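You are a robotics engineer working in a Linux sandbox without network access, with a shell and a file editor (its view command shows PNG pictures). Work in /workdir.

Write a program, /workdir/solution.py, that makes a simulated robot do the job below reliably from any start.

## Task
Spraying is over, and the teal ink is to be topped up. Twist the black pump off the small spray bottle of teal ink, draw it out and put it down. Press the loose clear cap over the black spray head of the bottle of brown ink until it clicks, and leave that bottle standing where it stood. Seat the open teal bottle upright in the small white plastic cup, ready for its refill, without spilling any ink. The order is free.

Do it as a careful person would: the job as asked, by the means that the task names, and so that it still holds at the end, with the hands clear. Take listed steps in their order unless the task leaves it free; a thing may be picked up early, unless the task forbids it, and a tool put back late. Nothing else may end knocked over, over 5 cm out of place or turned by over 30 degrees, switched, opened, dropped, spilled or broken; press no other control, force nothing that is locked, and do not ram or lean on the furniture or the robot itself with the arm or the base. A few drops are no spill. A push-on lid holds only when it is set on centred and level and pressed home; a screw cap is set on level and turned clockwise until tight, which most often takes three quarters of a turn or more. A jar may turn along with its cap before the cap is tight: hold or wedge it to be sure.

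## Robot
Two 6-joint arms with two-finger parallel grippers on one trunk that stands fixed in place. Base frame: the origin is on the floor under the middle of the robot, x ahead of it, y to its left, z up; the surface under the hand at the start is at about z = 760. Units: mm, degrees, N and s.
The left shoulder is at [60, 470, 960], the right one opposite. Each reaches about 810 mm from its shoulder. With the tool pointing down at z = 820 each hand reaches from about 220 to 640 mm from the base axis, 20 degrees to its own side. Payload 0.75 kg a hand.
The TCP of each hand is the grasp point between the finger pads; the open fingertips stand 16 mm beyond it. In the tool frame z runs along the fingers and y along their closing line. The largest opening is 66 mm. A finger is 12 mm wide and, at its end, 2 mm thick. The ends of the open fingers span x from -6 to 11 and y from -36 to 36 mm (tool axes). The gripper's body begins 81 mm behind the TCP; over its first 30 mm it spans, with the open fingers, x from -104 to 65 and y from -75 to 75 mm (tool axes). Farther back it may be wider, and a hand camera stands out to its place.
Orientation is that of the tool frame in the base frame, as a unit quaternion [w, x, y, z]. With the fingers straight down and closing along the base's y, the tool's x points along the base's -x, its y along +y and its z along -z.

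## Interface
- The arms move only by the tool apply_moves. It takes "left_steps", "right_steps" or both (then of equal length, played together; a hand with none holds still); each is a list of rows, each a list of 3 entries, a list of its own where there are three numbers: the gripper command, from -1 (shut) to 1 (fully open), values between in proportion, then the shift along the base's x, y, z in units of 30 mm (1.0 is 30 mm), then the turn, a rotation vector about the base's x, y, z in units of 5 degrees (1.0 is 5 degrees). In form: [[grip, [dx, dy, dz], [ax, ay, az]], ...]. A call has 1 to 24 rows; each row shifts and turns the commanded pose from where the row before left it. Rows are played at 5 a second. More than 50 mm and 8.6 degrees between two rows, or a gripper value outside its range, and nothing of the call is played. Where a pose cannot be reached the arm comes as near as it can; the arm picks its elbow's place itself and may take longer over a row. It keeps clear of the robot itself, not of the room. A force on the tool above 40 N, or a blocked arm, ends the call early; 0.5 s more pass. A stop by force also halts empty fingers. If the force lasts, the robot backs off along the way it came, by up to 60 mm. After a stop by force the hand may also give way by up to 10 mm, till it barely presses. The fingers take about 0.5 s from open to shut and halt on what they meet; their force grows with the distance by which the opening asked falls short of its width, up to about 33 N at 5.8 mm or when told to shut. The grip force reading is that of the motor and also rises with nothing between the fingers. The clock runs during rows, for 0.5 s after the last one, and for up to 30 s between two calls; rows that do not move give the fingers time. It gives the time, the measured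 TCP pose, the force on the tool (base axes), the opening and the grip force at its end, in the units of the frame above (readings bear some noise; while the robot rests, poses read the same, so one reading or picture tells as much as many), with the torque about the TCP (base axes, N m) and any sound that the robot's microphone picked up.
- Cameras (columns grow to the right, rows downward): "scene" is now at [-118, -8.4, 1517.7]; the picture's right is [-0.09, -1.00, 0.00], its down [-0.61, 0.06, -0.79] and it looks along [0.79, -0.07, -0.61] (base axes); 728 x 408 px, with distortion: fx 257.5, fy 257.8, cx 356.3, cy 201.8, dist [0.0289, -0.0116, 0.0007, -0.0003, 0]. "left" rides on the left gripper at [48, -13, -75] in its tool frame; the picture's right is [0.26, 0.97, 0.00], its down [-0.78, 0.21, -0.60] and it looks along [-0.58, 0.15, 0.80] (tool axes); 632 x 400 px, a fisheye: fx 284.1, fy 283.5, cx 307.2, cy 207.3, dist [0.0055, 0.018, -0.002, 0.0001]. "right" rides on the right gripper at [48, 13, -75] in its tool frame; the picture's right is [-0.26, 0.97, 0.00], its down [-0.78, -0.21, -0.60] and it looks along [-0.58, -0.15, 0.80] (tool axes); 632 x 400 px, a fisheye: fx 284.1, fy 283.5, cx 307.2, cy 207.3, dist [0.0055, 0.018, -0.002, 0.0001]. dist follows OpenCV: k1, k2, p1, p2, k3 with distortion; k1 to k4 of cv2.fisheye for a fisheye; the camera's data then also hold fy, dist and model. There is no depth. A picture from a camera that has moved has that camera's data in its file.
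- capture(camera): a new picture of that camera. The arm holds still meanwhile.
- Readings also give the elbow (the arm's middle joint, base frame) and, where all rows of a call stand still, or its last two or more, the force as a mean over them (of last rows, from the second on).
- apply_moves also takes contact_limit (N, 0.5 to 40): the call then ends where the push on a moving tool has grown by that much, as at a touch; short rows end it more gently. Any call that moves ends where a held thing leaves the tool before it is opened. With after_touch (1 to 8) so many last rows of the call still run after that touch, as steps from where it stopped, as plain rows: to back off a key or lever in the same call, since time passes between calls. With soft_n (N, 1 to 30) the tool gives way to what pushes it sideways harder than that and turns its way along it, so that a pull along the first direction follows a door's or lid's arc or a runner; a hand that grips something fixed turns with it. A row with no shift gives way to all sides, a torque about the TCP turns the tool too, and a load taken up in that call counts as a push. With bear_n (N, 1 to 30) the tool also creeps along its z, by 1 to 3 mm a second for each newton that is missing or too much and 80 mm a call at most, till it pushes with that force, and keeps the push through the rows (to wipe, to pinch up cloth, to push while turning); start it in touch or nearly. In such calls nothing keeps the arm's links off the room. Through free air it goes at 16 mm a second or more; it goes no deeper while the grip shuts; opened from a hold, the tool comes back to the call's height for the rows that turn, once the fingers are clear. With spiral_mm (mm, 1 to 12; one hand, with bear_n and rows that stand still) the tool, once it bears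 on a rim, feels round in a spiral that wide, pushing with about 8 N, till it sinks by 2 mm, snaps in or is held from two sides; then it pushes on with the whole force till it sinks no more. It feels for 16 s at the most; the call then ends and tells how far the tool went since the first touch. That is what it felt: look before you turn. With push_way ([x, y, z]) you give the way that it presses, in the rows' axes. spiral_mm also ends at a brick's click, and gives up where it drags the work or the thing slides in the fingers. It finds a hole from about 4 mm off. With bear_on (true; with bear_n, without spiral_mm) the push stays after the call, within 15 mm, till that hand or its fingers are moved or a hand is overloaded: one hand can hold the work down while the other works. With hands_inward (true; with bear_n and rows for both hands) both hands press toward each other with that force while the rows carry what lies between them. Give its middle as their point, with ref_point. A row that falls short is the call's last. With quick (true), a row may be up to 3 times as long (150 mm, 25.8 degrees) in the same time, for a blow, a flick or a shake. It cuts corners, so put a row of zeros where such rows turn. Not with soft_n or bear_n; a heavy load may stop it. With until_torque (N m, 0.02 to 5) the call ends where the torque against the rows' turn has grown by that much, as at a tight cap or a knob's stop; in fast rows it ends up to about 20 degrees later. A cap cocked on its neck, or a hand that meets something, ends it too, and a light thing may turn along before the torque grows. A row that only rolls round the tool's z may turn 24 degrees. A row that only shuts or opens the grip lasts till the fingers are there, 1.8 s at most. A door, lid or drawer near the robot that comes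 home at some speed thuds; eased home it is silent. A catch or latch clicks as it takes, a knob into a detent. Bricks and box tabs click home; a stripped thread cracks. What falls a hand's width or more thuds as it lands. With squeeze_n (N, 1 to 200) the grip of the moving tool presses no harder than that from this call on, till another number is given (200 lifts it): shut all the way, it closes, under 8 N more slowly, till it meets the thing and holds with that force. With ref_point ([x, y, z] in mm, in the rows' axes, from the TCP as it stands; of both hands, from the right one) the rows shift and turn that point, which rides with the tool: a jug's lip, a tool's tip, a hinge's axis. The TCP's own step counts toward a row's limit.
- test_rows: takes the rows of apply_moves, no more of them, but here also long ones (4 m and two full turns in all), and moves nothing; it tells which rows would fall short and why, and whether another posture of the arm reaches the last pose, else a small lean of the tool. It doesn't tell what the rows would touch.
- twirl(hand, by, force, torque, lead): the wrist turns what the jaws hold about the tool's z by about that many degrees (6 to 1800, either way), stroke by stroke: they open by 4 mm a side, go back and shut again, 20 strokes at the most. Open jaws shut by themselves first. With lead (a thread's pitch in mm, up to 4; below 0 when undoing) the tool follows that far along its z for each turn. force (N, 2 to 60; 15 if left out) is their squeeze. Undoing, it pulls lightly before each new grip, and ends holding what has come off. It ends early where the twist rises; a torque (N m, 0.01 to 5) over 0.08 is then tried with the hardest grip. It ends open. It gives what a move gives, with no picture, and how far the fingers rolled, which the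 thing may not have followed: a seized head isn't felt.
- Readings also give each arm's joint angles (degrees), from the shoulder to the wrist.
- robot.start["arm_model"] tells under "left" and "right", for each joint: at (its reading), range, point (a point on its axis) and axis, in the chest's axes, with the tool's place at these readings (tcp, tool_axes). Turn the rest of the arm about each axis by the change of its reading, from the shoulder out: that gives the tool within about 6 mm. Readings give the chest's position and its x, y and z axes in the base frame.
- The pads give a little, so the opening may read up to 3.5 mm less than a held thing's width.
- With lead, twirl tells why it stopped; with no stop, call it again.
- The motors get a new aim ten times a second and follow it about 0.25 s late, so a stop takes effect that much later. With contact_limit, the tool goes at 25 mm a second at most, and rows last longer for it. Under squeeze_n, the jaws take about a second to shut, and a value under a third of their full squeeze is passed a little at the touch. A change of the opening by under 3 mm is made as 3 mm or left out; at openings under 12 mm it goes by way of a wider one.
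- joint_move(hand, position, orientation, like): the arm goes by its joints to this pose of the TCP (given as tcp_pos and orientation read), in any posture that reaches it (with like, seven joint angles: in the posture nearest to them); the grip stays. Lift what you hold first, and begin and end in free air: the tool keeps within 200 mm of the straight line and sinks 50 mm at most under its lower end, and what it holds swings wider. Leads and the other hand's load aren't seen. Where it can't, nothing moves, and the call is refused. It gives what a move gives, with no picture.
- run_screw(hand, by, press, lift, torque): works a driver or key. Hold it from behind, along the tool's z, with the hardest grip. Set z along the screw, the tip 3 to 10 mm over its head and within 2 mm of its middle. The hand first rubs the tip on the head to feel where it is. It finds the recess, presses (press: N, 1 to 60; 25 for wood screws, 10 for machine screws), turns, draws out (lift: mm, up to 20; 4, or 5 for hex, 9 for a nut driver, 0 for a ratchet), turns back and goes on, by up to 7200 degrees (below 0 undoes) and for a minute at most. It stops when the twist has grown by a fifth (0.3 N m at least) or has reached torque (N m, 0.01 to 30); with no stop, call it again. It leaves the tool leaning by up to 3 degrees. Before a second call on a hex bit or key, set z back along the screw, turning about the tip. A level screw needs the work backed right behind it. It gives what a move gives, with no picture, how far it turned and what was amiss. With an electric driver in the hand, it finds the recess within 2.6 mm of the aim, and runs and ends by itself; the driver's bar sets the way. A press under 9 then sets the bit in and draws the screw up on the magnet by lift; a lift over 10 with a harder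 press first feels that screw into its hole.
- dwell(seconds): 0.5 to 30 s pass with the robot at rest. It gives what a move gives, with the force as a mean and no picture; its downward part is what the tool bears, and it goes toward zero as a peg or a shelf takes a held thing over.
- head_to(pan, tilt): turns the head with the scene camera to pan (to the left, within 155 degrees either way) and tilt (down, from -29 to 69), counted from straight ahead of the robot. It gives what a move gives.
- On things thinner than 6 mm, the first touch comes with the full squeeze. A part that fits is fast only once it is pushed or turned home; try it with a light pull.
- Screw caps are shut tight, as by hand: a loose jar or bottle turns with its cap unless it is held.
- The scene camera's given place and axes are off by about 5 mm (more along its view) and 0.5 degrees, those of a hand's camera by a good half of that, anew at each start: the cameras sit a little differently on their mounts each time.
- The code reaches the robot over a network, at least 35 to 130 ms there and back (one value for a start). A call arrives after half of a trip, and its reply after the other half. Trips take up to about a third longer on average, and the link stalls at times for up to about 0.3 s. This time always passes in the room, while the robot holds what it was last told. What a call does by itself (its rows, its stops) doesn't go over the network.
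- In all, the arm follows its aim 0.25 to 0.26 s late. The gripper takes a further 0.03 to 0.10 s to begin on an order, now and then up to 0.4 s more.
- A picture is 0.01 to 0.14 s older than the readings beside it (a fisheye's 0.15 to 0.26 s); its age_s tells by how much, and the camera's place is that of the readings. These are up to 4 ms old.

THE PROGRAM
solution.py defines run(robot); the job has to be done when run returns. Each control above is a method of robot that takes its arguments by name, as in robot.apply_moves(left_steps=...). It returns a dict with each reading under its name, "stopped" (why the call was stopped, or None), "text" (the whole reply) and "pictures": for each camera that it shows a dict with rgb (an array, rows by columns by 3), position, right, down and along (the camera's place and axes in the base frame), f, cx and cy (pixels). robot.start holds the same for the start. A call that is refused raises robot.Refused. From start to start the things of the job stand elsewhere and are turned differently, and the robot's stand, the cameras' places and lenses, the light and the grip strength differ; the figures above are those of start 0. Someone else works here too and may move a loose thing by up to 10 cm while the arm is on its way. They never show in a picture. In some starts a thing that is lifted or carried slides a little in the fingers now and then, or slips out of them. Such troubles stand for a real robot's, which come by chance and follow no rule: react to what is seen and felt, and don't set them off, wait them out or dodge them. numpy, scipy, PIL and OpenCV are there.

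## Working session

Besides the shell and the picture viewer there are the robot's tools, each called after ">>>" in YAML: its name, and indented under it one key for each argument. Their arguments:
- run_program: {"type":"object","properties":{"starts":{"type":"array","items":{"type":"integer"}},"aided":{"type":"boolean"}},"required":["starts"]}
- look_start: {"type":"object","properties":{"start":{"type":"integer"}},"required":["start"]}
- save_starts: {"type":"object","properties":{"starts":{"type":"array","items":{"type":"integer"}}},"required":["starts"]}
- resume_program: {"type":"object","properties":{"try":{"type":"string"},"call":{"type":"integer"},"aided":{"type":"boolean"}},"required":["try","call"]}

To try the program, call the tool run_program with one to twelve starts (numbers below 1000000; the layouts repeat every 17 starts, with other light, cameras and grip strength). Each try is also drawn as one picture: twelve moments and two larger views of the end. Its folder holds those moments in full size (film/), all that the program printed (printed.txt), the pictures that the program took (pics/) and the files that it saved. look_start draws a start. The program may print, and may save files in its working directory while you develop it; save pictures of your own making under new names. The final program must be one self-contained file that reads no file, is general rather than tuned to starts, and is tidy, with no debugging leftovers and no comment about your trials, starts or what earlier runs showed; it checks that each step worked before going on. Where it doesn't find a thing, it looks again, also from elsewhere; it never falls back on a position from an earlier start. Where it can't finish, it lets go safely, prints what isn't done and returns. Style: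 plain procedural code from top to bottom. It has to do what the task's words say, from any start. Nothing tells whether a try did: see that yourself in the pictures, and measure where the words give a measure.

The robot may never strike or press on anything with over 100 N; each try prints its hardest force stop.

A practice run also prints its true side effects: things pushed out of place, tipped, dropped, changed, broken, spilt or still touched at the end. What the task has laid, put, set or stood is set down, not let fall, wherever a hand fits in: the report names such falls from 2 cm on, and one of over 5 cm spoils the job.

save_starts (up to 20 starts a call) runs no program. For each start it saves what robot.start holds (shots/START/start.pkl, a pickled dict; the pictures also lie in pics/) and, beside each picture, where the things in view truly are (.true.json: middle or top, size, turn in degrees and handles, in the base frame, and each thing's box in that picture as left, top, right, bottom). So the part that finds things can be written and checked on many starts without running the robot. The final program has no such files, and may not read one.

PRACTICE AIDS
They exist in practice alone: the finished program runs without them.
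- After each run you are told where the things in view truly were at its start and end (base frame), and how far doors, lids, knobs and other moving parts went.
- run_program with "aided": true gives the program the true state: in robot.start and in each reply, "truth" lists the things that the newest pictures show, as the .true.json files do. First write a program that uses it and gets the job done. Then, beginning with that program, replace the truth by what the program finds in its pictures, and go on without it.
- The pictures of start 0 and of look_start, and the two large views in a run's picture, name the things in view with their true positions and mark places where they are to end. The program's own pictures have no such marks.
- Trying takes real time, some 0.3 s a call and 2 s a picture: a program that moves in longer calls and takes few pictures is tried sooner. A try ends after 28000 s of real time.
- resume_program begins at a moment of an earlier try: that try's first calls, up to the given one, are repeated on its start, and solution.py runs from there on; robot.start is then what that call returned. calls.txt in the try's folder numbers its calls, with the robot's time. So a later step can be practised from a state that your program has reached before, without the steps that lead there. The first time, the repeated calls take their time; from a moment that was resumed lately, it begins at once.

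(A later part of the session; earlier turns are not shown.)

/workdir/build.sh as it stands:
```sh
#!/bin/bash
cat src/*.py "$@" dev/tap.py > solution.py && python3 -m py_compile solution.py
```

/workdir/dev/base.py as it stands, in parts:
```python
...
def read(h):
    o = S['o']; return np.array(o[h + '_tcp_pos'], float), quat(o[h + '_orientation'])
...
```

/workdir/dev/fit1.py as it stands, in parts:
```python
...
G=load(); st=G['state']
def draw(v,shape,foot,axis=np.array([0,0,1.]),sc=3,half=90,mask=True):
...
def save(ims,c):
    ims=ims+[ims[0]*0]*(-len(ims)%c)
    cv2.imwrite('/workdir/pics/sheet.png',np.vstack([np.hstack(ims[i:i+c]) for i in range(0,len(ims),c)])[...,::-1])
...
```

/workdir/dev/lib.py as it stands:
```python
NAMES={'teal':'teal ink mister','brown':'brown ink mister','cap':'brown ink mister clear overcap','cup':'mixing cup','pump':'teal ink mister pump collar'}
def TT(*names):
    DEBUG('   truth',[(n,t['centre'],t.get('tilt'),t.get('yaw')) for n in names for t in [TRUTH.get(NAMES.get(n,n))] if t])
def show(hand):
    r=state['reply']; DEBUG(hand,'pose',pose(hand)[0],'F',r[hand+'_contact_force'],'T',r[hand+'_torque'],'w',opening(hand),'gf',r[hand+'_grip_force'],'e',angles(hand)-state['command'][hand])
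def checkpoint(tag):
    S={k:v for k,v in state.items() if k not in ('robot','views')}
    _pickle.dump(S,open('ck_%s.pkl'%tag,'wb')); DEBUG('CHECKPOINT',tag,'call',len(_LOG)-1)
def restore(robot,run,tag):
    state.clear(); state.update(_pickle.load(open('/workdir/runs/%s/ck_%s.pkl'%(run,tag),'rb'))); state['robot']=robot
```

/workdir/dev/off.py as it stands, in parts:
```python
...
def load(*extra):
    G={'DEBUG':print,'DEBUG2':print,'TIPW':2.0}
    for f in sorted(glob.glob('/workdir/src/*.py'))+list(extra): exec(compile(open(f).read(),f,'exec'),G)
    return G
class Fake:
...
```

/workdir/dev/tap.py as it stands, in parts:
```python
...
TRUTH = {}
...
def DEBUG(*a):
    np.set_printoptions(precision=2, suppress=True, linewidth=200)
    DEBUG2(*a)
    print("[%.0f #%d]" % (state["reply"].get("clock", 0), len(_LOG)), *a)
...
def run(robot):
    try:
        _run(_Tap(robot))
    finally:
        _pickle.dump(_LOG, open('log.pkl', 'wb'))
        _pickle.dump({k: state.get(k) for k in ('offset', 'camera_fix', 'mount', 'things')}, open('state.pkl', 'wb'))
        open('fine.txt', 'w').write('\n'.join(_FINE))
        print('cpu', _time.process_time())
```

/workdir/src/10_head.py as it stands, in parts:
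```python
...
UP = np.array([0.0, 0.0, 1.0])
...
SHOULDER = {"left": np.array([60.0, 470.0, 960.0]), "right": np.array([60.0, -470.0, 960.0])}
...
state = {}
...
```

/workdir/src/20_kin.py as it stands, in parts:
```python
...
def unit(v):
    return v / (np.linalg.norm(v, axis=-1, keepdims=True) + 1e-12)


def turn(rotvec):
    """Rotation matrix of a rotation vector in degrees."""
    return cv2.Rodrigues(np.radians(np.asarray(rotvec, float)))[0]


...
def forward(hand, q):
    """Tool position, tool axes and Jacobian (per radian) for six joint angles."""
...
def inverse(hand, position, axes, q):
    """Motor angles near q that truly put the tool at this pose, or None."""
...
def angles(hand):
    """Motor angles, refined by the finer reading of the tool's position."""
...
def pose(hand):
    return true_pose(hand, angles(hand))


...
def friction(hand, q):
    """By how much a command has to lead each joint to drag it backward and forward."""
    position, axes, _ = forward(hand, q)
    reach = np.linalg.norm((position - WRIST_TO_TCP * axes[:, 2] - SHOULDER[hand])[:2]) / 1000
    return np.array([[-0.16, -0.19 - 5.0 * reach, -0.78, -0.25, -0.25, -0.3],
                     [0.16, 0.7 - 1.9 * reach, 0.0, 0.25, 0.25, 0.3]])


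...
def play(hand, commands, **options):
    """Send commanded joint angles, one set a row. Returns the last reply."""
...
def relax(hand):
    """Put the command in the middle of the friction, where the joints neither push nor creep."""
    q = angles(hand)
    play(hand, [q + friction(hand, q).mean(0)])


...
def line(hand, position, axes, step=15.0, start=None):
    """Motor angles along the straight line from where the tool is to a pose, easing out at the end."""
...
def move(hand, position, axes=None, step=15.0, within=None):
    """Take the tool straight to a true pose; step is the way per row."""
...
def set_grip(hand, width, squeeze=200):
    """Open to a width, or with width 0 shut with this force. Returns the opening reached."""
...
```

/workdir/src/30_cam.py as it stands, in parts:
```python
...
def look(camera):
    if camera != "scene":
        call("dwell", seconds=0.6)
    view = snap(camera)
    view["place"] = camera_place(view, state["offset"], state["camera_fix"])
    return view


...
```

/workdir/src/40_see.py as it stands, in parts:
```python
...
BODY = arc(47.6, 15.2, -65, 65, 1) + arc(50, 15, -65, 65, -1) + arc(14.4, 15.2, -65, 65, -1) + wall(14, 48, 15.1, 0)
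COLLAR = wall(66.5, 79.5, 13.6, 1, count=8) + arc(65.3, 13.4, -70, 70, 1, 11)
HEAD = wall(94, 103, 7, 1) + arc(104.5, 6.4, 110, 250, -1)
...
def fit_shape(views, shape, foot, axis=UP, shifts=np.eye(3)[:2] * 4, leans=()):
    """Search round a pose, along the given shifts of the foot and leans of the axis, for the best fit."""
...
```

>>> resume_program:
  try: "010_start0"
  call: 116
  aided: true

```text
start 0: the program ran to its end; ended at 153 s after 20 calls; force stops 0; side effects: brown mister overcap is still touched; picture: runs/012_start0/film.png
truly, at the start (base frame, mm): teal ink mister middle [420.0, -150.0, 797.0], turned -90.0 degrees; brown ink mister pump collar middle [420.0, 0.0, 806.0], turned -90.0 degrees; mixing cup top [433.0, 231.0, 764.0], turned 154.0 degrees; teal ink mister spray head middle [420.0, -150.0, 859.0], slid to -0.0 (shut 0.0, open 5.0); teal ink mister clear overcap middle [420.0, -150.0, 856.0], turned -90.0 degrees; teal ink mister pump collar middle [420.0, -150.0, 806.0], turned -90.0 degrees; brown ink mister spray head middle [420.0, 0.0, 859.0], slid to -0.0 (shut 0.0, open 5.0); brown ink mister clear overcap middle [330.0, 100.0, 775.0], turned -90.0 degrees; brown ink mister middle [420.0, 0.0, 797.0], turned -90.0 degrees; mixing cup middle [433.0, 231.0, 788.0], turned 154.0 degrees; felt wax dauber middle [550.0, -380.0, 793.0], turned -90.0 degrees
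truly, at the end (base frame, mm): teal ink mister middle [420.0, -150.0, 797.0], turned -90.0 degrees; brown ink mister pump collar middle [420.0, -1.0, 806.0], turned -90.0 degrees; mixing cup top [433.0, 231.0, 764.0], turned 154.0 degrees; brown ink mister clear overcap middle [422.0, -3.0, 863.0], turned -89.0 degrees; brown ink mister spray head middle [420.0, -1.0, 859.0], slid to -0.0 (shut 0.0, open 5.0); brown ink mister middle [420.0, -1.0, 797.0], turned -90.0 degrees; teal ink mister clear overcap middle [420.0, -150.0, 856.0], turned -90.0 degrees; teal ink mister pump collar middle [420.0, -150.0, 806.0], turned -90.0 degrees; mixing cup middle [433.0, 231.0, 788.0], turned 154.0 degrees; filigree diamond ornament middle [651.0, 153.0, 763.0], turned -90.0 degrees; keyhole ornament middle [668.0, 185.0, 763.0], turned -90.0 degrees; scroll ornament middle [700.0, 142.0, 763.0], turned -90.0 degrees; silicone craft mat middle [725.0, 90.0, 760.0], turned -90.0 degrees; paint-stained paper sheet middle [684.0, 180.0, 762.0], its own corners [[532.0, 280.0, 761.0], [540.0, 70.0, 761.0], [828.0, 86.0, 778.0], [829.0, 290.0, 765.0]], 100% lying open; acanthus leaf ornament middle [682.0, 222.0, 764.0], turned -90.0 degrees; clock dial ornament middle [725.0, 178.0, 763.0], turned -90.0 degrees
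truly, parts that move: teal ink mister spray head slides from 0 (shut) to 5 (open) mm: -0 at the start, -0 to -0 on the way, -0 at the end; brown ink mister spray head slides from 0 (shut) to 5 (open) mm: -0 at the start, -0 to -0 on the way, -0 at the end
[140 #1] left pose [415.74   1.23 871.96] F [-4.6, 7.8, -2.2] T [-0.3, -0.25, -0.02] w 23.5 gf 22.4 e [ 0.01  1.59  0.36  0.    0.18 -0.  ]
[141 #2] left pose [416.44   0.02 872.16] F [12.0, -16.4, 5.2] T [0.43, 0.3, 0.02] w 23.5 gf 22.4 e [ 0.02  1.09  0.4   0.01 -0.28 -0.  ]
[141 #3] left pose [416.31   0.32 872.08] F [-1.5, 3.2, 1.4] T [-0.36, -0.15, 0.02] w 23.5 gf 22.3 e [ 0.02  0.59  0.4   0.   -0.19 -0.  ]
[142 #5]    truth [('cap', [420.0, 0.0, 864.0], 0, -89.0), ('brown', [420.0, 0.0, 797.0], 0, -90.0)]
[143 #6] left pose [416.35   0.17 871.96] F [-4.9, 7.3, 4.0] T [-0.12, -0.24, 0.0] w 23.5 gf 22.1 e [-0.    0.09  0.43  0.1  -0.27 -0.1 ]
[144 #7] left pose [416.41   0.2  871.88] F [-7.5, 9.9, 6.7] T [0.08, 0.11, 0.01] w 23.5 gf 22.6 e [-0.01 -0.4   0.42  0.1  -0.27 -0.1 ]
[145 #9]    truth [('cap', [420.0, 0.0, 864.0], 0, -89.0), ('brown', [420.0, 0.0, 797.0], 0, -90.0)]
[146 #10] left pose [416.26   0.03 871.99] F [-12.3, 17.0, 7.5] T [-0.09, -0.18, -0.03] w 23.5 gf 22.4 e [ 0.07 -0.87  0.34 -0.11 -0.18  0.  ]
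[147 #11] left pose [416.38  -0.09 871.77] F [-8.7, 11.8, 12.3] T [0.04, 0.17, -0.04] w 23.5 gf 22.3 e [ 0.1  -1.32  0.29 -0.2  -0.19  0.1 ]
[148 #13]    truth [('cap', [420.0, -1.0, 864.0], 0, -89.0), ('brown', [420.0, 0.0, 797.0], 0, -90.0)]
[149 #14] left pose [416.63  -0.33 871.79] F [-12.2, 16.7, 14.0] T [-0.11, 0.08, -0.01] w 23.5 gf 21.9 e [ 0.09 -1.77  0.21 -0.2  -0.19  0.1 ]
[150 #15] left pose [417.27  -1.09 871.56] F [-14.6, 19.1, 16.2] T [-0.07, -0.13, 0.0] w 23.5 gf 21.6 e [ 0.09 -1.93 -0.41 -0.2   0.21  0.1 ]
[151 #17]    truth [('cap', [421.0, -2.0, 863.0], 0, -89.0), ('brown', [420.0, 0.0, 797.0], 0, -90.0)]
[152 #18] left pose [417.76  -1.59 871.61] F [-0.7, 3.0, 24.8] T [0.57, 0.38, 0.0] w 23.5 gf 22.3 e [ 0.08 -2.37 -0.5  -0.21  0.1   0.1 ]
[152 #19] left pose [418.15  -2.09 871.62] F [-9.8, 14.2, 22.4] T [0.27, -0.01, -0.06] w 23.5 gf 22.2 e [ 0.08 -2.86 -0.49 -0.21 -0.1   0.1 ]
[153 #21]    truth [('cap', [422.0, -3.0, 863.0], 1, -89.0), ('brown', [420.0, -1.0, 797.0], 0, -90.0)]
cpu 0.507967479
```

```bash
cd /workdir; cat > dev/v2.py <<'E'
from fit1 import *
import shutil
run='/workdir/runs/'+sys.argv[1]
S=pickle.load(open('/workdir/runs/010_start0/ck_over.pkl','rb'))
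L,views,truth=restore(G,run); st['mount']=S['mount']; ims=[]
arc=G['arc']
RIM=np.array(arc(0,11.4,-70,70,0,29)); RIM[:,4]=-1
for v in views:
    v['place']=G['camera_place'](v,st['offset'],st['camera_fix'])
    f,_,s=G['fit_shape']([v],np.array(G['COLLAR']+G['HEAD']+G['BODY']),np.array([415.95,1.48,760.36]),shifts=np.eye(3)[:2]*1.5)
    c,_,s2=G['fit_shape']([v],RIM,f+[0,0,88],shifts=np.eye(3)[:2]*1.5)
    r=G['unit']((f-G['SHOULDER']['left'])*[1,1,0]); t=np.cross([0,0,1],r)
    print(v['i'],f,round(s,2),'rim',round(s2,2),'radial %.2f tang %.2f'%((c-f)@r,(c-f)@t),v['truth']['brown ink mister clear overcap']['centre'])
    ims.append(draw(v,RIM,c,sc=4,half=50,mask=False))
save(ims,5)
E
cd dev; python3 v2.py 012_start0
```

```text
Traceback (most recent call last):
  File "/workdir/dev/v2.py", line 5, in <module>
    L,views,truth=restore(G,run); st['mount']=S['mount']; ims=[]
                  ~~~~~~~^^^^^^^
  File "/workdir/dev/off.py", line 12, in restore
    G['begin'](Fake(L[0][2])); st=G['state']
    ~~~~~~~~~~^^^^^^^^^^^^^^^
  File "/workdir/src/20_kin.py", line 84, in begin
    place, view_axes = given_place(robot.start["pictures"][hand])
                                   ~~~~~~~~~~~~~~~~~~~~~~~^^^^^^
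KeyError: 'right'
```

View /workdir/pics/sheet.png

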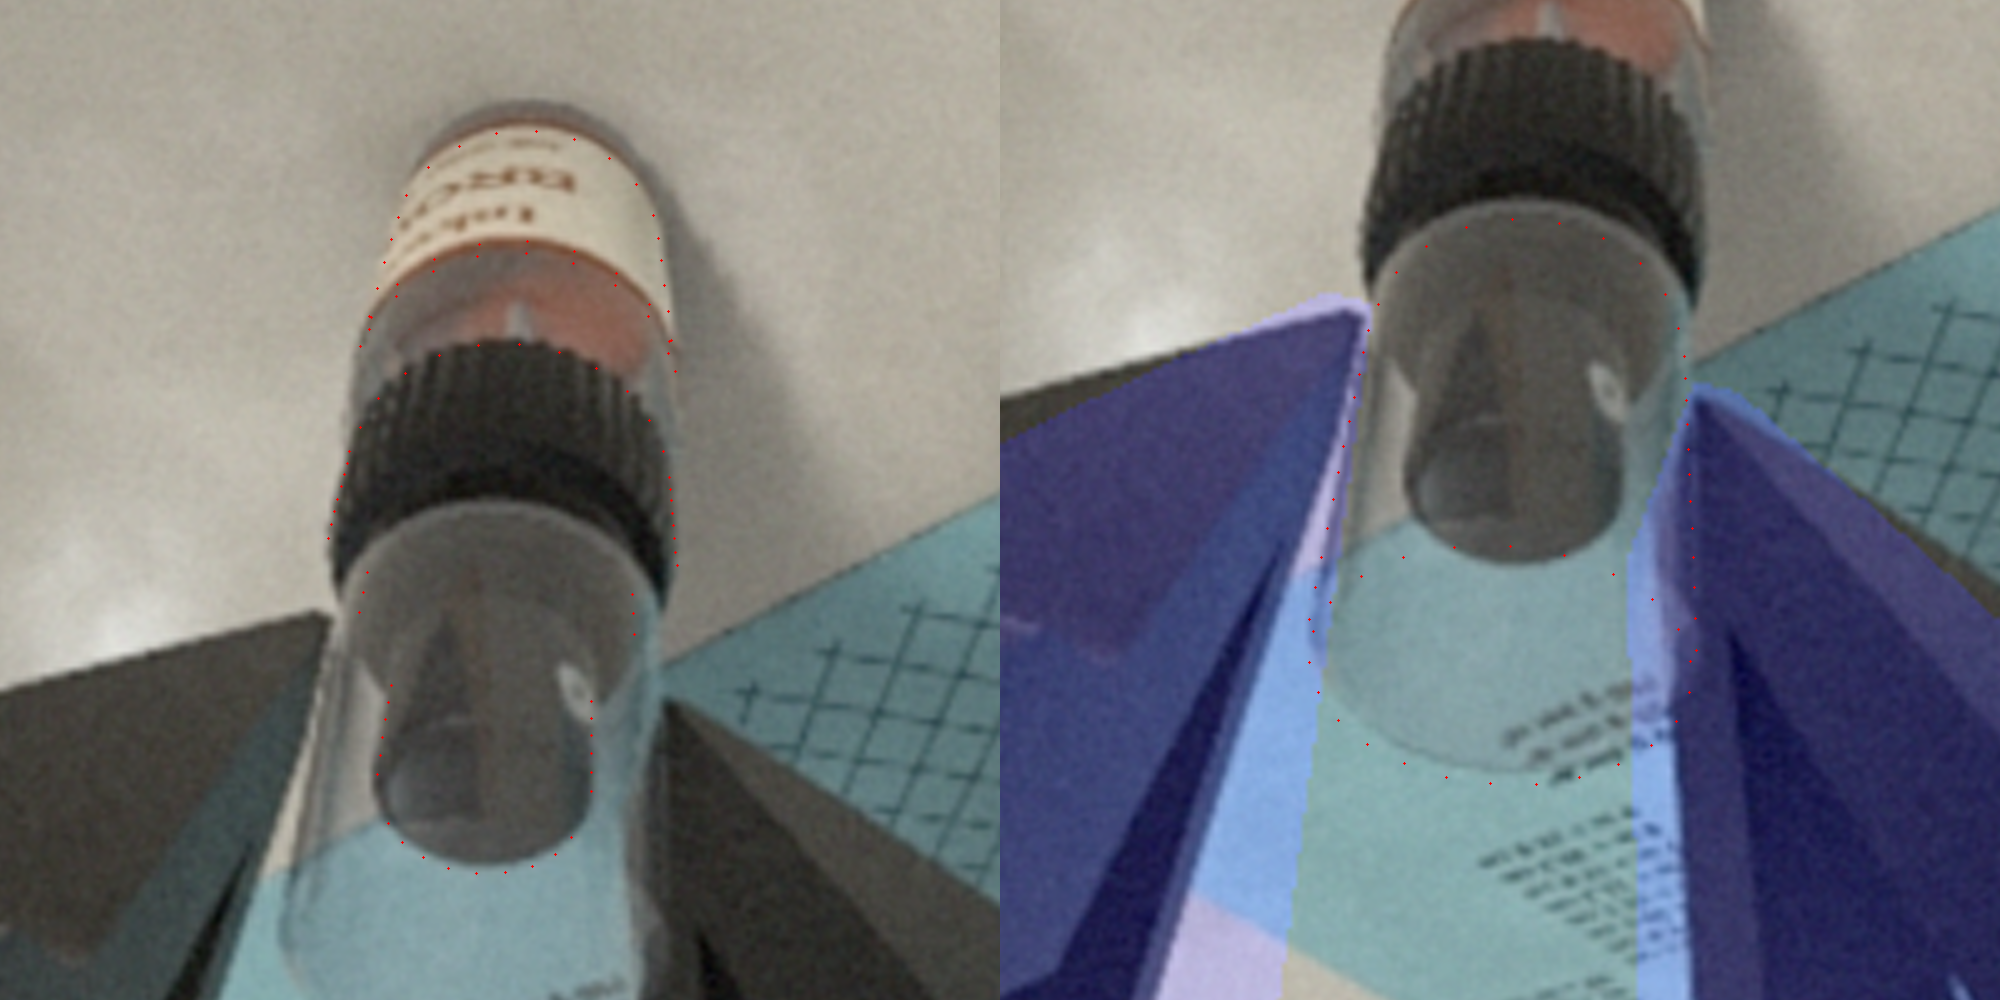

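```bash
cd /workdir; python3 - <<'E'
s=open('dev/off.py').read()
s=s.replace("""    G['begin'](Fake(L[0][2])); st=G['state']
    for k in ('offset','camera_fix'): st[k]=S[k]
""","""    st=G['state']
    try: G['begin'](Fake(L[0][2]))
    except KeyError: pass
    for k in ('offset','camera_fix','mount','model','things'):
        if k in S: st[k]=S[k]
""")
open('dev/off.py','w').write(s)
s=open('dev/tap.py').read()
s=s.replace("('offset', 'camera_fix', 'mount', 'things')","('offset', 'camera_fix', 'mount', 'things', 'model')")
open('dev/tap.py','w').write(s)
E
cd dev; python3 v2.py 012_start0
```

```text
4 [415.79   1.49 760.36] 1.36 rim 2.08 radial -0.36 tang -0.19 [420.0, 0.0, 864.0]
8 [415.91   1.35 760.36] 1.42 rim 2.07 radial -0.30 tang -0.28 [420.0, 0.0, 864.0]
12 [415.71   1.36 760.36] 1.33 rim 2.0 radial 0.20 tang -0.24 [420.0, -1.0, 864.0]
16 [416.05   1.31 760.36] 1.37 rim 1.89 radial 0.91 tang -0.23 [421.0, -2.0, 863.0]
20 [416.32   0.88 760.36] 1.42 rim 1.53 radial 1.29 tang -0.42 [422.0, -3.0, 863.0]
```

View /workdir/pics/sheet.png

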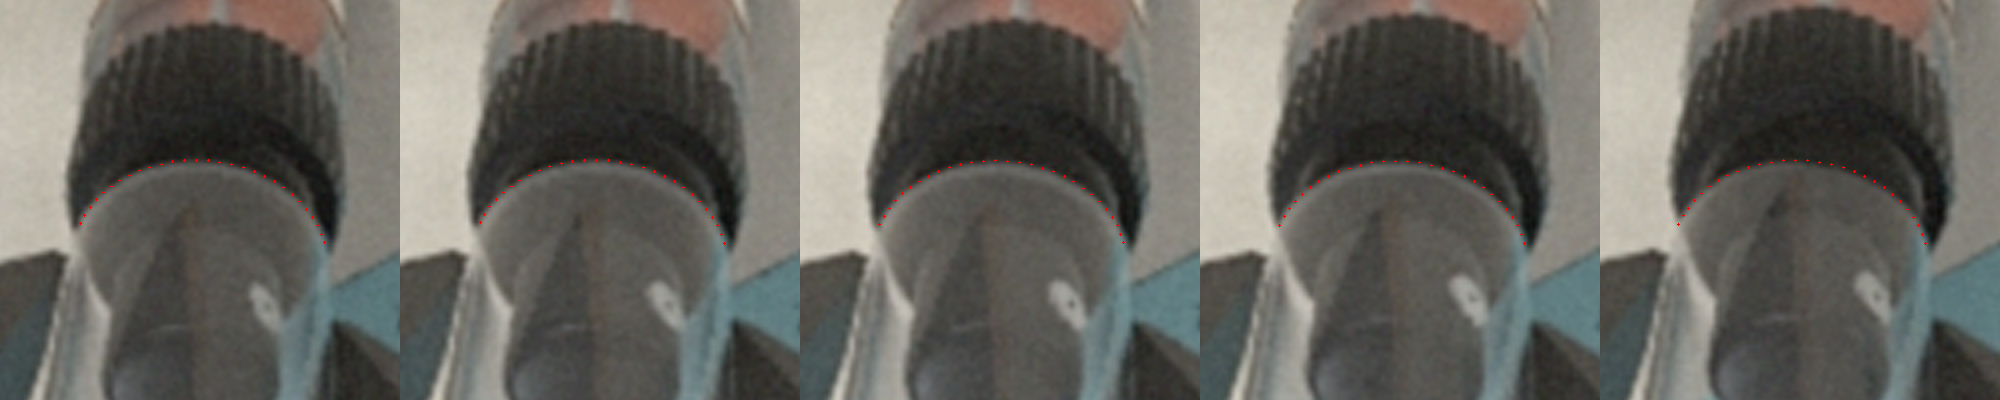

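```bash
cd /workdir; cat > dev/a3.py <<'E'
RIM=np.array(arc(0,11.4,-70,70,-1,29))
def offset(hand,z=88):
    v=look(hand)
    f,_,s=fit_shape([v],np.array(COLLAR+HEAD+BODY),state['things']['brown'],shifts=np.eye(3)[:2]*1.5)
    c,_,s2=fit_shape([v],RIM,f+[0,0,z],shifts=np.eye(3)[:2]*1.5)
    r=unit((f-SHOULDER[hand])*[1,1,0]); t=np.cross(UP,r)
    DEBUG('   offset radial %.2f tang %.2f'%((c-f)@r,(c-f)@t),'scores %.2f %.2f'%(s,s2),f,TRUTH[NAMES['cap']]['centre'],TRUTH[NAMES['cap']]['tilt'],TRUTH[NAMES['brown']]['centre'])
    return (c-f)*[1,1,0]
def run(robot):
    restore(robot,'010_start0','over'); hand='left'; show(hand)
    p,a=pose(hand)
    for i in range(9):
        c=state['command'][hand].copy(); c[1]+=0.8; c[2]+=0.25*(i>0)
        r=play(hand,[c]); show(hand); offset(hand)
        if 'click' in r['text']: break
E
./build.sh dev/lib.py dev/a3.py
```

```text
(no output)
```

>>> resume_program:
  try: "010_start0"
  call: 116
  aided: true

```text
start 0: the program crashed; ended at 158 s after 25 calls; force stops 1, the hardest at 40 N; side effects: brown mister overcap is still touched; picture: runs/013_start0/film.png
truly, at the start (base frame, mm): teal ink mister middle [420.0, -150.0, 797.0], turned -90.0 degrees; brown ink mister pump collar middle [420.0, 0.0, 806.0], turned -90.0 degrees; mixing cup top [433.0, 231.0, 764.0], turned 154.0 degrees; teal ink mister spray head middle [420.0, -150.0, 859.0], slid to -0.0 (shut 0.0, open 5.0); teal ink mister clear overcap middle [420.0, -150.0, 856.0], turned -90.0 degrees; teal ink mister pump collar middle [420.0, -150.0, 806.0], turned -90.0 degrees; brown ink mister spray head middle [420.0, 0.0, 859.0], slid to -0.0 (shut 0.0, open 5.0); brown ink mister clear overcap middle [330.0, 100.0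, 775.0], turned -90.0 degrees; brown ink mister middle [420.0, 0.0, 797.0], turned -90.0 degrees; mixing cup middle [433.0, 231.0, 788.0], turned 154.0 degrees; felt wax dauber middle [550.0, -380.0, 793.0], turned -90.0 degrees
truly, at the end (base frame, mm): teal ink mister middle [420.0, -150.0, 797.0], turned -90.0 degrees; brown ink mister pump collar middle [420.0, -1.0, 806.0], turned -90.0 degrees; mixing cup top [433.0, 231.0, 764.0], turned 154.0 degrees; brown ink mister clear overcap middle [421.0, 0.0, 864.0], turned -89.0 degrees; brown ink mister spray head middle [421.0, -1.0, 859.0], slid to -0.0 (shut 0.0, open 5.0); brown ink mister middle [420.0, -1.0, 797.0], turned -90.0 degrees; teal ink mister pump collar middle [420.0, -150.0, 806.0], turned -90.0 degrees; mixing cup middle [433.0, 231.0, 788.0], turned 154.0 degrees; filigree diamond ornament middle [651.0, 153.0, 763.0], turned -90.0 degrees; keyhole ornament middle [668.0, 185.0, 763.0], turned -90.0 degrees; scroll ornament middle [700.0, 142.0, 763.0], turned -90.0 degrees; silicone craft mat middle [725.0, 90.0, 760.0], turned -90.0 degrees; paint-stained paper sheet middle [684.0, 180.0, 762.0], its own corners [[532.0, 280.0, 761.0], [540.0, 70.0, 761.0], [828.0, 86.0, 778.0], [829.0, 290.0, 765.0]], 100% lying open; acanthus leaf ornament middle [682.0, 222.0, 764.0], turned -90.0 degrees; clock dial ornament middle [725.0, 178.0, 763.0], turned -90.0 degrees; paper blossom middle [800.0, -25.0, 783.0], turned -90.0 degrees
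truly, parts that move: teal ink mister spray head slides from 0 (shut) to 5 (open) mm: -0 at the start, -0 to -0 on the way, -0 at the end; brown ink mister spray head slides from 0 (shut) to 5 (open) mm: -0 at the start, -0 to -0 on the way, -0 at the end
es 1.38 1.95 [415.91   1.21 760.36] [420.0, 0.0, 863.0] 0 [420.0, 0.0, 797.0]
[147 #11] left pose [416.75   0.52 871.72] F [0.8, -1.0, 18.6] T [0.31, 0.17, -0.04] w 23.5 gf 22.5 e [ 0.   -1.59 -0.32 -0.1  -0.27 -0.  ]
[148 #13]    offset radial -0.78 tang 0.26 scores 1.39 2.02 [416.08   1.08 760.36] [420.0, 0.0, 863.0] 0 [420.0, 0.0, 797.0]
[149 #14] left pose [416.85   0.52 871.59] F [1.0, -0.7, 24.9] T [0.35, 0.36, -0.02] w 23.5 gf 22.1 e [-0.01 -2.37 -0.58 -0.1  -0.29  0.2 ]
[150 #16]    offset radial -0.77 tang 0.11 scores 1.34 2.03 [416.11   1.19 760.36] [420.0, 0.0, 863.0] 0 [420.0, 0.0, 797.0]
[151 #17] left pose [416.91   0.55 871.52] F [-8.2, 10.5, 25.3] T [-0.07, 0.03, -0.02] w 23.5 gf 22.6 e [-0.01 -3.16 -0.83 -0.1  -0.29  0.2 ]
[152 #19]    offset radial -0.76 tang 0.34 scores 1.38 1.98 [416.     1.12 760.36] [420.0, 0.0, 863.0] 0 [420.0, 0.0, 797.0]
[153 #20] left pose [417.34   0.08 871.03] F [5.3, -4.9, 34.9] T [0.53, 0.37, 0.0] w 23.5 gf 22.3 e [-0.02 -3.93 -1.01 -0.1  -0.59  0.2 ]
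[154 #22]    offset radial -0.75 tang 0.13 scores 1.37 2.00 [416.4    0.82 760.36] [421.0, 0.0, 863.0] 0 [420.0, -1.0, 797.0]
[155 #23] left pose [417.26   0.43 870.63] F [-5.4, 6.5, 35.6] T [0.26, 0.05, -0.01] w 23.5 gf 22.3 e [-0.06 -4.73 -1.18  0.01 -0.6   0.1 ]
[156 #25]    offset radial -0.81 tang 0.42 scores 1.30 1.98 [415.99   1.33 760.36] [421.0, 0.0, 863.0] 0 [420.0, -1.0, 797.0]
[156 #26]   TEXT apply_moves ['stops so far: 1, the hardest at 40 N', 'stopped in row 1 (left hand): the force on the tool passed its limit at 40 N (the readings are from after the stop); the commanded pose is now the measured one']
cpu 1.503682486
Traceback (most recent call last):
  File "solution.py", line 807, in run
    _run(_Tap(robot))
    ~~~~^^^^^^^^^^^^^
  File "solution.py", line 772, in run
    r=play(hand,[c]); show(hand); offset(hand)
  File "solution.py", line 186, in play
    check_stop(hand, reply)
    ~~~~~~~~~~^^^^^^^^^^^^^
  File "solution.py", line 170, in check_stop
    raise Failure("the %s hand was stopped: %s" % (hand, reply["stopped"]))
<run_path>.Failure: the left hand was stopped: stopped in row 1 (left hand): the force on the tool passed its limit at 40 N (the readings are from after the stop); the commanded pose is now the measured one
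```

```bash
cd /workdir; python3 - <<'E'
s=open('dev/a3.py').read()
s=s[:s.index('def run')]+'''def lean_on(hand,q,force):
    jac=forward(hand,q)[2]; back,ahead=friction(hand,q)
    c=q+(back+ahead)/2; c[1]=q[1]+ahead[1]
    return c+jac[2]*-force/1000/np.array([4,3.7,8,8,8,8.])
def run(robot):
    restore(robot,'010_start0','over'); hand='left'; show(hand)
    p0,a=pose(hand); off=offset(hand); aim=p0-off; rnd=np.random.default_rng(1)
    r=unit((p0-SHOULDER[hand])*[1,1,0])
    for i in range(14):
        move(hand,aim+2.5*UP+r*(.5-.1*i),a,step=4,within=.35)
        q=angles(hand); p=pose(hand)[0]
        goal=inverse(hand,np.r_[p[:2],p0[2]],a,q); q[1]=goal[1]
        play(hand,[lean_on(hand,q,4)]*2); show(hand); off=offset(hand)
        if pose(hand)[0][2]<p0[2]-2: break
        if abs(off@np.cross(UP,r))<.3:
            rep=play(hand,[lean_on(hand,q,14),lean_on(hand,q,22),lean_on(hand,q,22)]); show(hand); offset(hand)
            if pose(hand)[0][2]<p0[2]-3: break
            relax(hand)
'''
open('dev/a3.py','w').write(s)
E
./build.sh dev/lib.py dev/a3.py
```

```text
(no output)
```

>>> resume_program:
  try: "010_start0"
  call: 116
  aided: true

```text
start 0: the program ran to its end; ended at 273 s after 166 calls; force stops 0; side effects: brown mister overcap is still touched; picture: runs/014_start0/film.png
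truly, at the start (base frame, mm): teal ink mister middle [420.0, -150.0, 797.0], turned -90.0 degrees; brown ink mister pump collar middle [420.0, 0.0, 806.0], turned -90.0 degrees; mixing cup top [433.0, 231.0, 764.0], turned 154.0 degrees; teal ink mister spray head middle [420.0, -150.0, 859.0], slid to -0.0 (shut 0.0, open 5.0); teal ink mister clear overcap middle [420.0, -150.0, 856.0], turned -90.0 degrees; teal ink mister pump collar middle [420.0, -150.0, 806.0], turned -90.0 degrees; brown ink mister spray head middle [420.0, 0.0, 859.0], slid to -0.0 (shut 0.0, open 5.0); brown ink mister clear overcap middle [330.0, 100.0, 775.0], turned -90.0 degrees; brown ink mister middle [420.0, 0.0, 797.0], turned -90.0 degrees; mixing cup middle [433.0, 231.0, 788.0], turned 154.0 degrees; felt wax dauber middle [550.0, -380.0, 793.0], turned -90.0 degrees
truly, at the end (base frame, mm): teal ink mister middle [420.0, -150.0, 797.0], turned -90.0 degrees; brown ink mister pump collar middle [420.0, 0.0, 806.0], turned -90.0 degrees; mixing cup top [433.0, 231.0, 764.0], turned 154.0 degrees; brown ink mister clear overcap middle [418.0, 2.0, 864.0], turned -89.0 degrees; brown ink mister spray head middle [420.0, 0.0, 859.0], slid to -0.0 (shut 0.0, open 5.0); brown ink mister middle [420.0, 0.0, 797.0], turned -90.0 degrees; teal ink mister pump collar middle [420.0, -150.0, 806.0], turned -90.0 degrees; mixing cup middle [433.0, 231.0, 788.0], turned 154.0 degrees; filigree diamond ornament middle [651.0, 153.0, 763.0], turned -90.0 degrees; keyhole ornament middle [668.0, 185.0, 763.0], turned -90.0 degrees; scroll ornament middle [700.0, 142.0, 763.0], turned -90.0 degrees; silicone craft mat middle [725.0, 90.0, 760.0], turned -90.0 degrees; paint-stained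 paper sheet middle [684.0, 180.0, 762.0], its own corners [[532.0, 280.0, 761.0], [540.0, 70.0, 761.0], [828.0, 86.0, 778.0], [829.0, 290.0, 765.0]], 100% lying open; acanthus leaf ornament middle [682.0, 222.0, 764.0], turned -90.0 degrees; clock dial ornament middle [725.0, 178.0, 763.0], turned -90.0 degrees; paper blossom middle [800.0, -25.0, 783.0], turned -90.0 degrees
truly, parts that move: teal ink mister spray head slides from 0 (shut) to 5 (open) mm: -0 at the start, -0 to -0 on the way, -0 at the end; brown ink mister spray head slides from 0 (shut) to 5 (open) mm: -0 at the start, -0 to -0 on the way, -0 at the end
es 1.41 2.27 [416.16   1.14 760.36] [419.0, 1.0, 863.0] 1 [420.0, 0.0, 797.0]
[225 #107] left pose [416.02   2.28 871.81] F [-10.2, 14.0, 2.8] T [-0.26, -0.18, 0.0] w 23.5 gf 22.4 e [-0.02 -0.01  0.2  -0.   -0.03  0.  ]
[226 #109]    offset radial -2.31 tang 0.29 scores 1.41 2.07 [416.26   1.51 760.36] [420.0, 2.0, 864.0] 1 [420.0, 0.0, 797.0]
[227 #110] left pose [416.28   1.84 870.76] F [-5.8, 6.8, 22.6] T [0.05, 0.16, -0.01] w 23.5 gf 22.3 e [-0.01 -2.79 -0.58  0.   -0.36  0.  ]
[228 #112]    offset radial -2.41 tang 0.15 scores 1.38 2.26 [416.23   1.5  760.36] [420.0, 1.0, 863.0] 1 [420.0, 0.0, 797.0]
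[232 #116] left pose [416.25   1.36 871.67] F [0.0, 0.7, 8.4] T [0.24, 0.34, -0.04] w 23.5 gf 22.0 e [-0.02  0.14 -0.01 -0.    0.07  0.  ]
[233 #118]    offset radial -2.01 tang 0.19 scores 1.41 2.08 [416.3    0.98 760.36] [420.0, 1.0, 863.0] 1 [420.0, 0.0, 797.0]
[235 #119] left pose [416.37   1.36 871.39] F [-4.1, 5.9, 24.1] T [-0.08, 0.12, 0.0] w 23.5 gf 22.2 e [-0.   -2.72 -0.8  -0.09 -0.08  0.1 ]
[236 #121]    offset radial -1.95 tang 0.16 scores 1.40 2.18 [416.25   1.08 760.36] [420.0, 1.0, 863.0] 1 [420.0, 0.0, 797.0]
[247 #135] left pose [415.88   2.45 871.76] F [-10.2, 13.3, 2.5] T [-0.09, 0.01, 0.01] w 23.5 gf 21.7 e [-0.02  0.14  0.23 -0.01  0.18  0.  ]
[248 #137]    offset radial -2.48 tang 0.23 scores 1.35 2.13 [416.32   1.61 760.36] [420.0, 2.0, 864.0] 0 [420.0, 0.0, 797.0]
[250 #138] left pose [416.19   1.33 870.66] F [0.1, -0.7, 23.4] T [0.37, 0.18, -0.01] w 23.5 gf 22.2 e [-0.01 -2.58 -0.64  0.1  -0.23  0.  ]
[251 #140]    offset radial -2.53 tang -0.02 scores 1.42 2.24 [416.11   1.15 760.36] [420.0, 1.0, 863.0] 1 [420.0, 0.0, 797.0]
[257 #146] left pose [414.96   2.26 871.67] F [-12.4, 16.2, 3.5] T [-0.25, -0.3, 0.03] w 23.5 gf 22.4 e [ 0.01 -0.09  0.26  0.    0.01 -0.  ]
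[258 #148]    offset radial -2.79 tang -0.05 scores 1.39 2.14 [415.8    1.44 760.36] [419.0, 2.0, 864.0] 1 [420.0, 0.0, 797.0]
[259 #149] left pose [415.92   1.63 870.43] F [-0.7, 1.5, 24.4] T [0.25, 0.24, -0.01] w 23.5 gf 21.6 e [-0.03 -2.8  -0.57  0.02 -0.45 -0.  ]
[260 #151]    offset radial -2.61 tang -0.29 scores 1.41 2.28 [416.12   1.4  760.36] [419.0, 1.0, 863.0] 2 [420.0, 0.0, 797.0]
[272 #165] left pose [414.95   1.56 872.15] F [1.1, -1.0, 5.3] T [-0.09, 0.02, 0.01] w 23.5 gf 21.8 e [ 0.01  0.14  0.21  0.   -0.02 -0.  ]
[273 #167]    offset radial -2.60 tang -0.38 scores 1.38 2.30 [415.87   1.49 760.36] [418.0, 2.0, 864.0] 1 [420.0, 0.0, 797.0]
cpu 3.889053407
```

```bash
cd /workdir; grep -E "offset|pose" runs/014_start0/printed.txt | cut -c1-135 | sed -e 's/T \[.*//' -e 's/scores .*760.36\]//' | head -44
```

```text
[140 #1] left pose [415.74   1.23 871.96] F [-4.6, 7.8, -2.2] 
[141 #3]    offset radial -1.02 tang -0.22  [420.0, 1.0, 864.0] 0 [420.0, 0.0, 797.0]
[147 #10] left pose [416.2    1.79 872.2 ] F [-11.4, 14.9, 1.9] 
[148 #12]    offset radial -1.96 tang 0.38  [420.0, 2.0, 864.0] 1 [420.0, 0.0, 797.0]
[154 #19] left pose [416.06   1.17 871.96] F [-5.0, 5.5, 5.5] 
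[155 #21]    offset radial -1.27 tang 0.38  [420.0, 1.0, 864.0] 0 [420.0, 0.0, 797.0]
[160 #26] left pose [416.56  -0.02 871.92] F [-2.2, 3.8, 9.3] 
[161 #28]    offset radial -0.86 tang -0.08  [420.0, 0.0, 864.0] 0 [420.0, -1.0, 797.0]
[162 #29] left pose [416.52   0.29 871.35] F [-0.4, 0.7, 29.6] 
[163 #31]    offset radial -1.11 tang 0.08  [420.0, 0.0, 863.0] 0 [420.0, 0.0, 797.0]
[169 #38] left pose [416.66   1.03 871.86] F [-6.9, 10.6, 3.3] 
[170 #40]    offset radial -1.20 tang 0.43  [420.0, 1.0, 864.0] 0 [420.0, 0.0, 797.0]
[173 #43] left pose [415.68   1.72 871.74] F [-10.6, 13.7, 4.6] 
[174 #45]    offset radial -2.47 tang -0.02  [419.0, 1.0, 863.0] 1 [420.0, 0.0, 797.0]
[176 #46] left pose [416.6    0.77 870.83] F [-3.8, 5.7, 23.4] 
[177 #48]    offset radial -1.97 tang -0.00  [420.0, 0.0, 863.0] 0 [420.0, -1.0, 797.0]
[186 #59] left pose [416.6    0.74 871.86] F [1.4, -1.1, 6.7] 
[187 #61]    offset radial -1.08 tang 0.19  [420.0, 1.0, 864.0] 0 [420.0, 0.0, 797.0]
[188 #62] left pose [416.85   0.48 871.38] F [-1.3, 3.0, 26.8] 
[190 #64]    offset radial -1.14 tang 0.22  [421.0, 0.0, 863.0] 0 [420.0, -1.0, 797.0]
[196 #71] left pose [416.08   1.56 871.68] F [0.3, -0.8, 6.5] 
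[197 #73]    offset radial -2.37 tang 0.21  [420.0, 1.0, 864.0] 0 [420.0, -1.0, 797.0]
[198 #74] left pose [416.25   1.45 871.42] F [-12.0, 17.7, 19.6] 
[199 #76]    offset radial -2.12 tang 0.36  [420.0, 1.0, 863.0] 0 [420.0, -1.0, 797.0]
[207 #85] left pose [415.97   1.31 871.82] F [2.1, -1.8, 6.7] 
[208 #87]    offset radial -2.07 tang 0.11  [420.0, 1.0, 863.0] 0 [420.0, -1.0, 797.0]
[209 #88] left pose [416.29   1.14 871.26] F [-9.3, 13.2, 23.2] 
[210 #90]    offset radial -1.93 tang 0.17  [420.0, 1.0, 863.0] 0 [420.0, -1.0, 797.0]
[216 #97] left pose [415.05   1.71 871.67] F [-1.9, 1.7, 5.4] 
[218 #99]    offset radial -2.77 tang -0.30  [419.0, 1.0, 864.0] 0 [420.0, 0.0, 797.0]
[219 #100] left pose [415.62   1.53 870.77] F [-5.7, 7.1, 21.8] 
[220 #102]    offset radial -2.78 tang -0.29  [419.0, 1.0, 863.0] 1 [420.0, 0.0, 797.0]
[225 #107] left pose [416.02   2.28 871.81] F [-10.2, 14.0, 2.8] 
[226 #109]    offset radial -2.31 tang 0.29  [420.0, 2.0, 864.0] 1 [420.0, 0.0, 797.0]
[227 #110] left pose [416.28   1.84 870.76] F [-5.8, 6.8, 22.6] 
[228 #112]    offset radial -2.41 tang 0.15  [420.0, 1.0, 863.0] 1 [420.0, 0.0, 797.0]
[232 #116] left pose [416.25   1.36 871.67] F [0.0, 0.7, 8.4] 
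[233 #118]    offset radial -2.01 tang 0.19  [420.0, 1.0, 863.0] 1 [420.0, 0.0, 797.0]
[235 #119] left pose [416.37   1.36 871.39] F [-4.1, 5.9, 24.1] 
[236 #121]    offset radial -1.95 tang 0.16  [420.0, 1.0, 863.0] 1 [420.0, 0.0, 797.0]
[247 #135] left pose [415.88   2.45 871.76] F [-10.2, 13.3, 2.5] 
[248 #137]    offset radial -2.48 tang 0.23  [420.0, 2.0, 864.0] 0 [420.0, 0.0, 797.0]
[250 #138] left pose [416.19   1.33 870.66] F [0.1, -0.7, 23.4] 
[251 #140]    offset radial -2.53 tang -0.02  [420.0, 1.0, 863.0] 1 [420.0, 0.0, 797.0]
```

```bash
cd /workdir; python3 - <<'E'
s=open('dev/a3.py').read()
s=s[:s.index('def run')]+'''
def bear(hand,path,force):
    last=angles(hand); back,ahead=friction(hand,last); share=np.full(6,.5); cs=[]
    for q in path:
        back,ahead=friction(hand,q); share=np.clip(share+5*(q-last),0,1); share[1]=1; last=q
        cs.append(q+back+share*(ahead-back)-forward(hand,q)[2][2]*force/1000/np.array([4,3.7,8,8,8,8.]))
    return play(hand,cs)
def run(robot):
    restore(robot,'010_start0','over'); hand='left'; show(hand)
    p0,a=pose(hand); off=offset(hand); foot=state['things']['brown']+88*UP; held=a.T@(foot+off-p0)
    r=unit((p0-SHOULDER[hand])*[1,1,0]); t=np.cross(UP,r); a2=turn(-5*t)@a
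    move(hand,p0+3*UP,a,step=4)
    move(hand,foot+3*UP-1.2*r-a2@held,a2,step=4,within=.5); show(hand); offset(hand,91)
    bear(hand,line(hand,foot-1.2*r-a2@held,a2,2),3); show(hand); offset(hand)
    for x in (-.4,.4,1.2):
        bear(hand,line(hand,foot+x*r-a2@held,a2,1),5); show(hand); offset(hand)
    relax(hand); set_grip(hand,32); look(hand); TT('cap','brown')
'''
open('dev/a3.py','w').write(s)
E
./build.sh dev/lib.py dev/a3.py
```

```text
(no output)
```

>>> resume_program:
  try: "010_start0"
  call: 116
  aided: true

```text
start 0: the program ran to its end; ended at 167 s after 34 calls; force stops 0; side effects: none; picture: runs/015_start0/film.png
truly, at the start (base frame, mm): teal ink mister middle [420.0, -150.0, 797.0], turned -90.0 degrees; brown ink mister pump collar middle [420.0, 0.0, 806.0], turned -90.0 degrees; mixing cup top [433.0, 231.0, 764.0], turned 154.0 degrees; teal ink mister spray head middle [420.0, -150.0, 859.0], slid to -0.0 (shut 0.0, open 5.0); teal ink mister clear overcap middle [420.0, -150.0, 856.0], turned -90.0 degrees; teal ink mister pump collar middle [420.0, -150.0, 806.0], turned -90.0 degrees; brown ink mister spray head middle [420.0, 0.0, 859.0], slid to -0.0 (shut 0.0, open 5.0); brown ink mister clear overcap middle [330.0, 100.0, 775.0], turned -90.0 degrees; brown ink mister middle [420.0, 0.0, 797.0], turned -90.0 degrees; mixing cup middle [433.0, 231.0, 788.0], turned 154.0 degrees; felt wax dauber middle [550.0, -380.0, 793.0], turned -90.0 degrees
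truly, at the end (base frame, mm): teal ink mister middle [420.0, -150.0, 797.0], turned -90.0 degrees; brown ink mister pump collar middle [420.0, 0.0, 806.0], turned -91.0 degrees; mixing cup top [433.0, 231.0, 764.0], turned 154.0 degrees; brown ink mister clear overcap middle [420.0, 0.0, 859.0], turned -89.0 degrees; brown ink mister spray head middle [420.0, 0.0, 859.0], slid to -0.0 (shut 0.0, open 5.0); brown ink mister middle [420.0, 0.0, 797.0], turned -91.0 degrees; teal ink mister pump collar middle [420.0, -150.0, 806.0], turned -90.0 degrees; mixing cup middle [433.0, 231.0, 788.0], turned 154.0 degrees; filigree diamond ornament middle [651.0, 153.0, 763.0], turned -90.0 degrees; keyhole ornament middle [668.0, 185.0, 763.0], turned -90.0 degrees; scroll ornament middle [700.0, 142.0, 763.0], turned -90.0 degrees; silicone craft mat middle [725.0, 90.0, 760.0], turned -90.0 degrees; paint-stained paper sheet middle [684.0, 180.0, 762.0], its own corners [[532.0, 280.0, 761.0], [540.0, 70.0, 761.0], [828.0, 86.0, 778.0], [829.0, 290.0, 765.0]], 100% lying open; acanthus leaf ornament middle [682.0, 222.0, 764.0], turned -90.0 degrees; clock dial ornament middle [725.0, 178.0, 763.0], turned -90.0 degrees; paper blossom middle [800.0, -25.0, 783.0], turned -90.0 degrees
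truly, parts that move: teal ink mister spray head slides from 0 (shut) to 5 (open) mm: -0 at the start, -0 to -0 on the way, -0 at the end; brown ink mister spray head slides from 0 (shut) to 5 (open) mm: -0 at the start, -0 to -0 on the way, -0 at the end
[140 #1] left pose [415.74   1.23 871.96] F [-4.6, 7.8, -2.2] T [-0.3, -0.25, -0.02] w 23.5 gf 22.4 e [ 0.01  1.59  0.36  0.    0.18 -0.  ]
[141 #3]    offset radial -1.05 tang -0.17 scores 1.38 2.12 [415.91   1.34 760.36] [420.0, 1.0, 864.0] 0 [420.0, 0.0, 797.0]
[152 #17] left pose [412.88   4.56 872.41] F [-2.8, 5.3, -2.6] T [-0.33, -0.23, 0.03] w 23.5 gf 22.2 e [ 0.02  1.52  0.37 -0.09  0.19 -0.  ]
[154 #19]    offset radial -4.91 tang -0.91 scores 1.36 2.11 [415.13   2.71 760.36] [417.0, 4.0, 864.0] 4 [419.0, 1.0, 797.0]
[155 #20] left pose [414.24   2.94 871.57] F [2.7, -2.6, 9.3] T [0.39, 0.2, 0.0] w 23.5 gf 22.3 e [ 0.13 -0.1  -0.25 -0.16  0.38  0.32]
[156 #22]    offset radial -2.04 tang -0.46 scores 1.54 2.15 [415.67   1.87 760.36] [419.0, 2.0, 863.0] 5 [420.0, 0.0, 797.0]
[157 #23] left pose [414.89   2.52 870.93] F [-9.9, 13.6, 5.9] T [-0.28, -0.12, 0.0] w 23.5 gf 22.3 e [ 0.04 -0.29  0.3   0.11  0.03  0.09]
[158 #25]    offset radial -2.16 tang -0.38 scores 1.52 2.22 [415.8    1.77 760.36] [419.0, 1.0, 863.0] 5 [420.0, 0.0, 797.0]
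[160 #26] left pose [415.45   0.49 871.1 ] F [-1.2, 1.9, 8.1] T [0.4, 0.15, 0.01] w 23.5 gf 22.4 e [ 0.15 -0.3   0.02 -0.27  0.08  0.19]
[161 #28]    offset radial -1.68 tang -0.55 scores 1.56 2.29 [416.18   0.37 760.36] [420.0, -1.0, 862.0] 5 [420.0, -1.0, 797.0]
[162 #29] left pose [415.18   1.86 868.2 ] F [-13.1, 15.0, 2.7] T [-0.3, -0.2, 0.05] w 23.5 gf 22.1 e [ 0.16 -0.09  0.39 -0.03  0.06  0.52]
[163 #31]    offset radial -3.94 tang -0.93 scores 1.56 2.41 [415.92   1.78 760.36] [419.0, 1.0, 859.0] 4 [420.0, 0.0, 797.0]
[167 #35]    truth [('cap', [420.0, 0.0, 859.0], 3, -89.0), ('brown', [420.0, 0.0, 797.0], 0, -91.0)]
cpu 1.404841546
```

```bash
cd /workdir; cat >> dev/a3.py <<'E'
    checkpoint('in')
    p,a=pose(hand); move(hand,p+32*UP,a); set_grip(hand,0,10); show(hand)
    tip=np.array([2.,0,16]); top=state['things']['brown']+114*UP
    move(hand,top+5*UP-a@tip,a,step=5,within=1); look(hand); TT('cap','brown'); show(hand)
    bear(hand,line(hand,top-a@tip,a,3),0); show(hand); q=angles(hand)
    for f in (3,6,9,12,15,18,21,24,27,30):
        r=bear(hand,[q,q],f); show(hand); look(hand); TT('cap','brown')
        if 'click' in r['text']: break
    relax(hand); move(hand,pose(hand)[0]+30*UP); set_grip(hand,66); look(hand); TT('cap','brown')
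E
./build.sh dev/lib.py dev/a3.py
```

```text
(no output)
```

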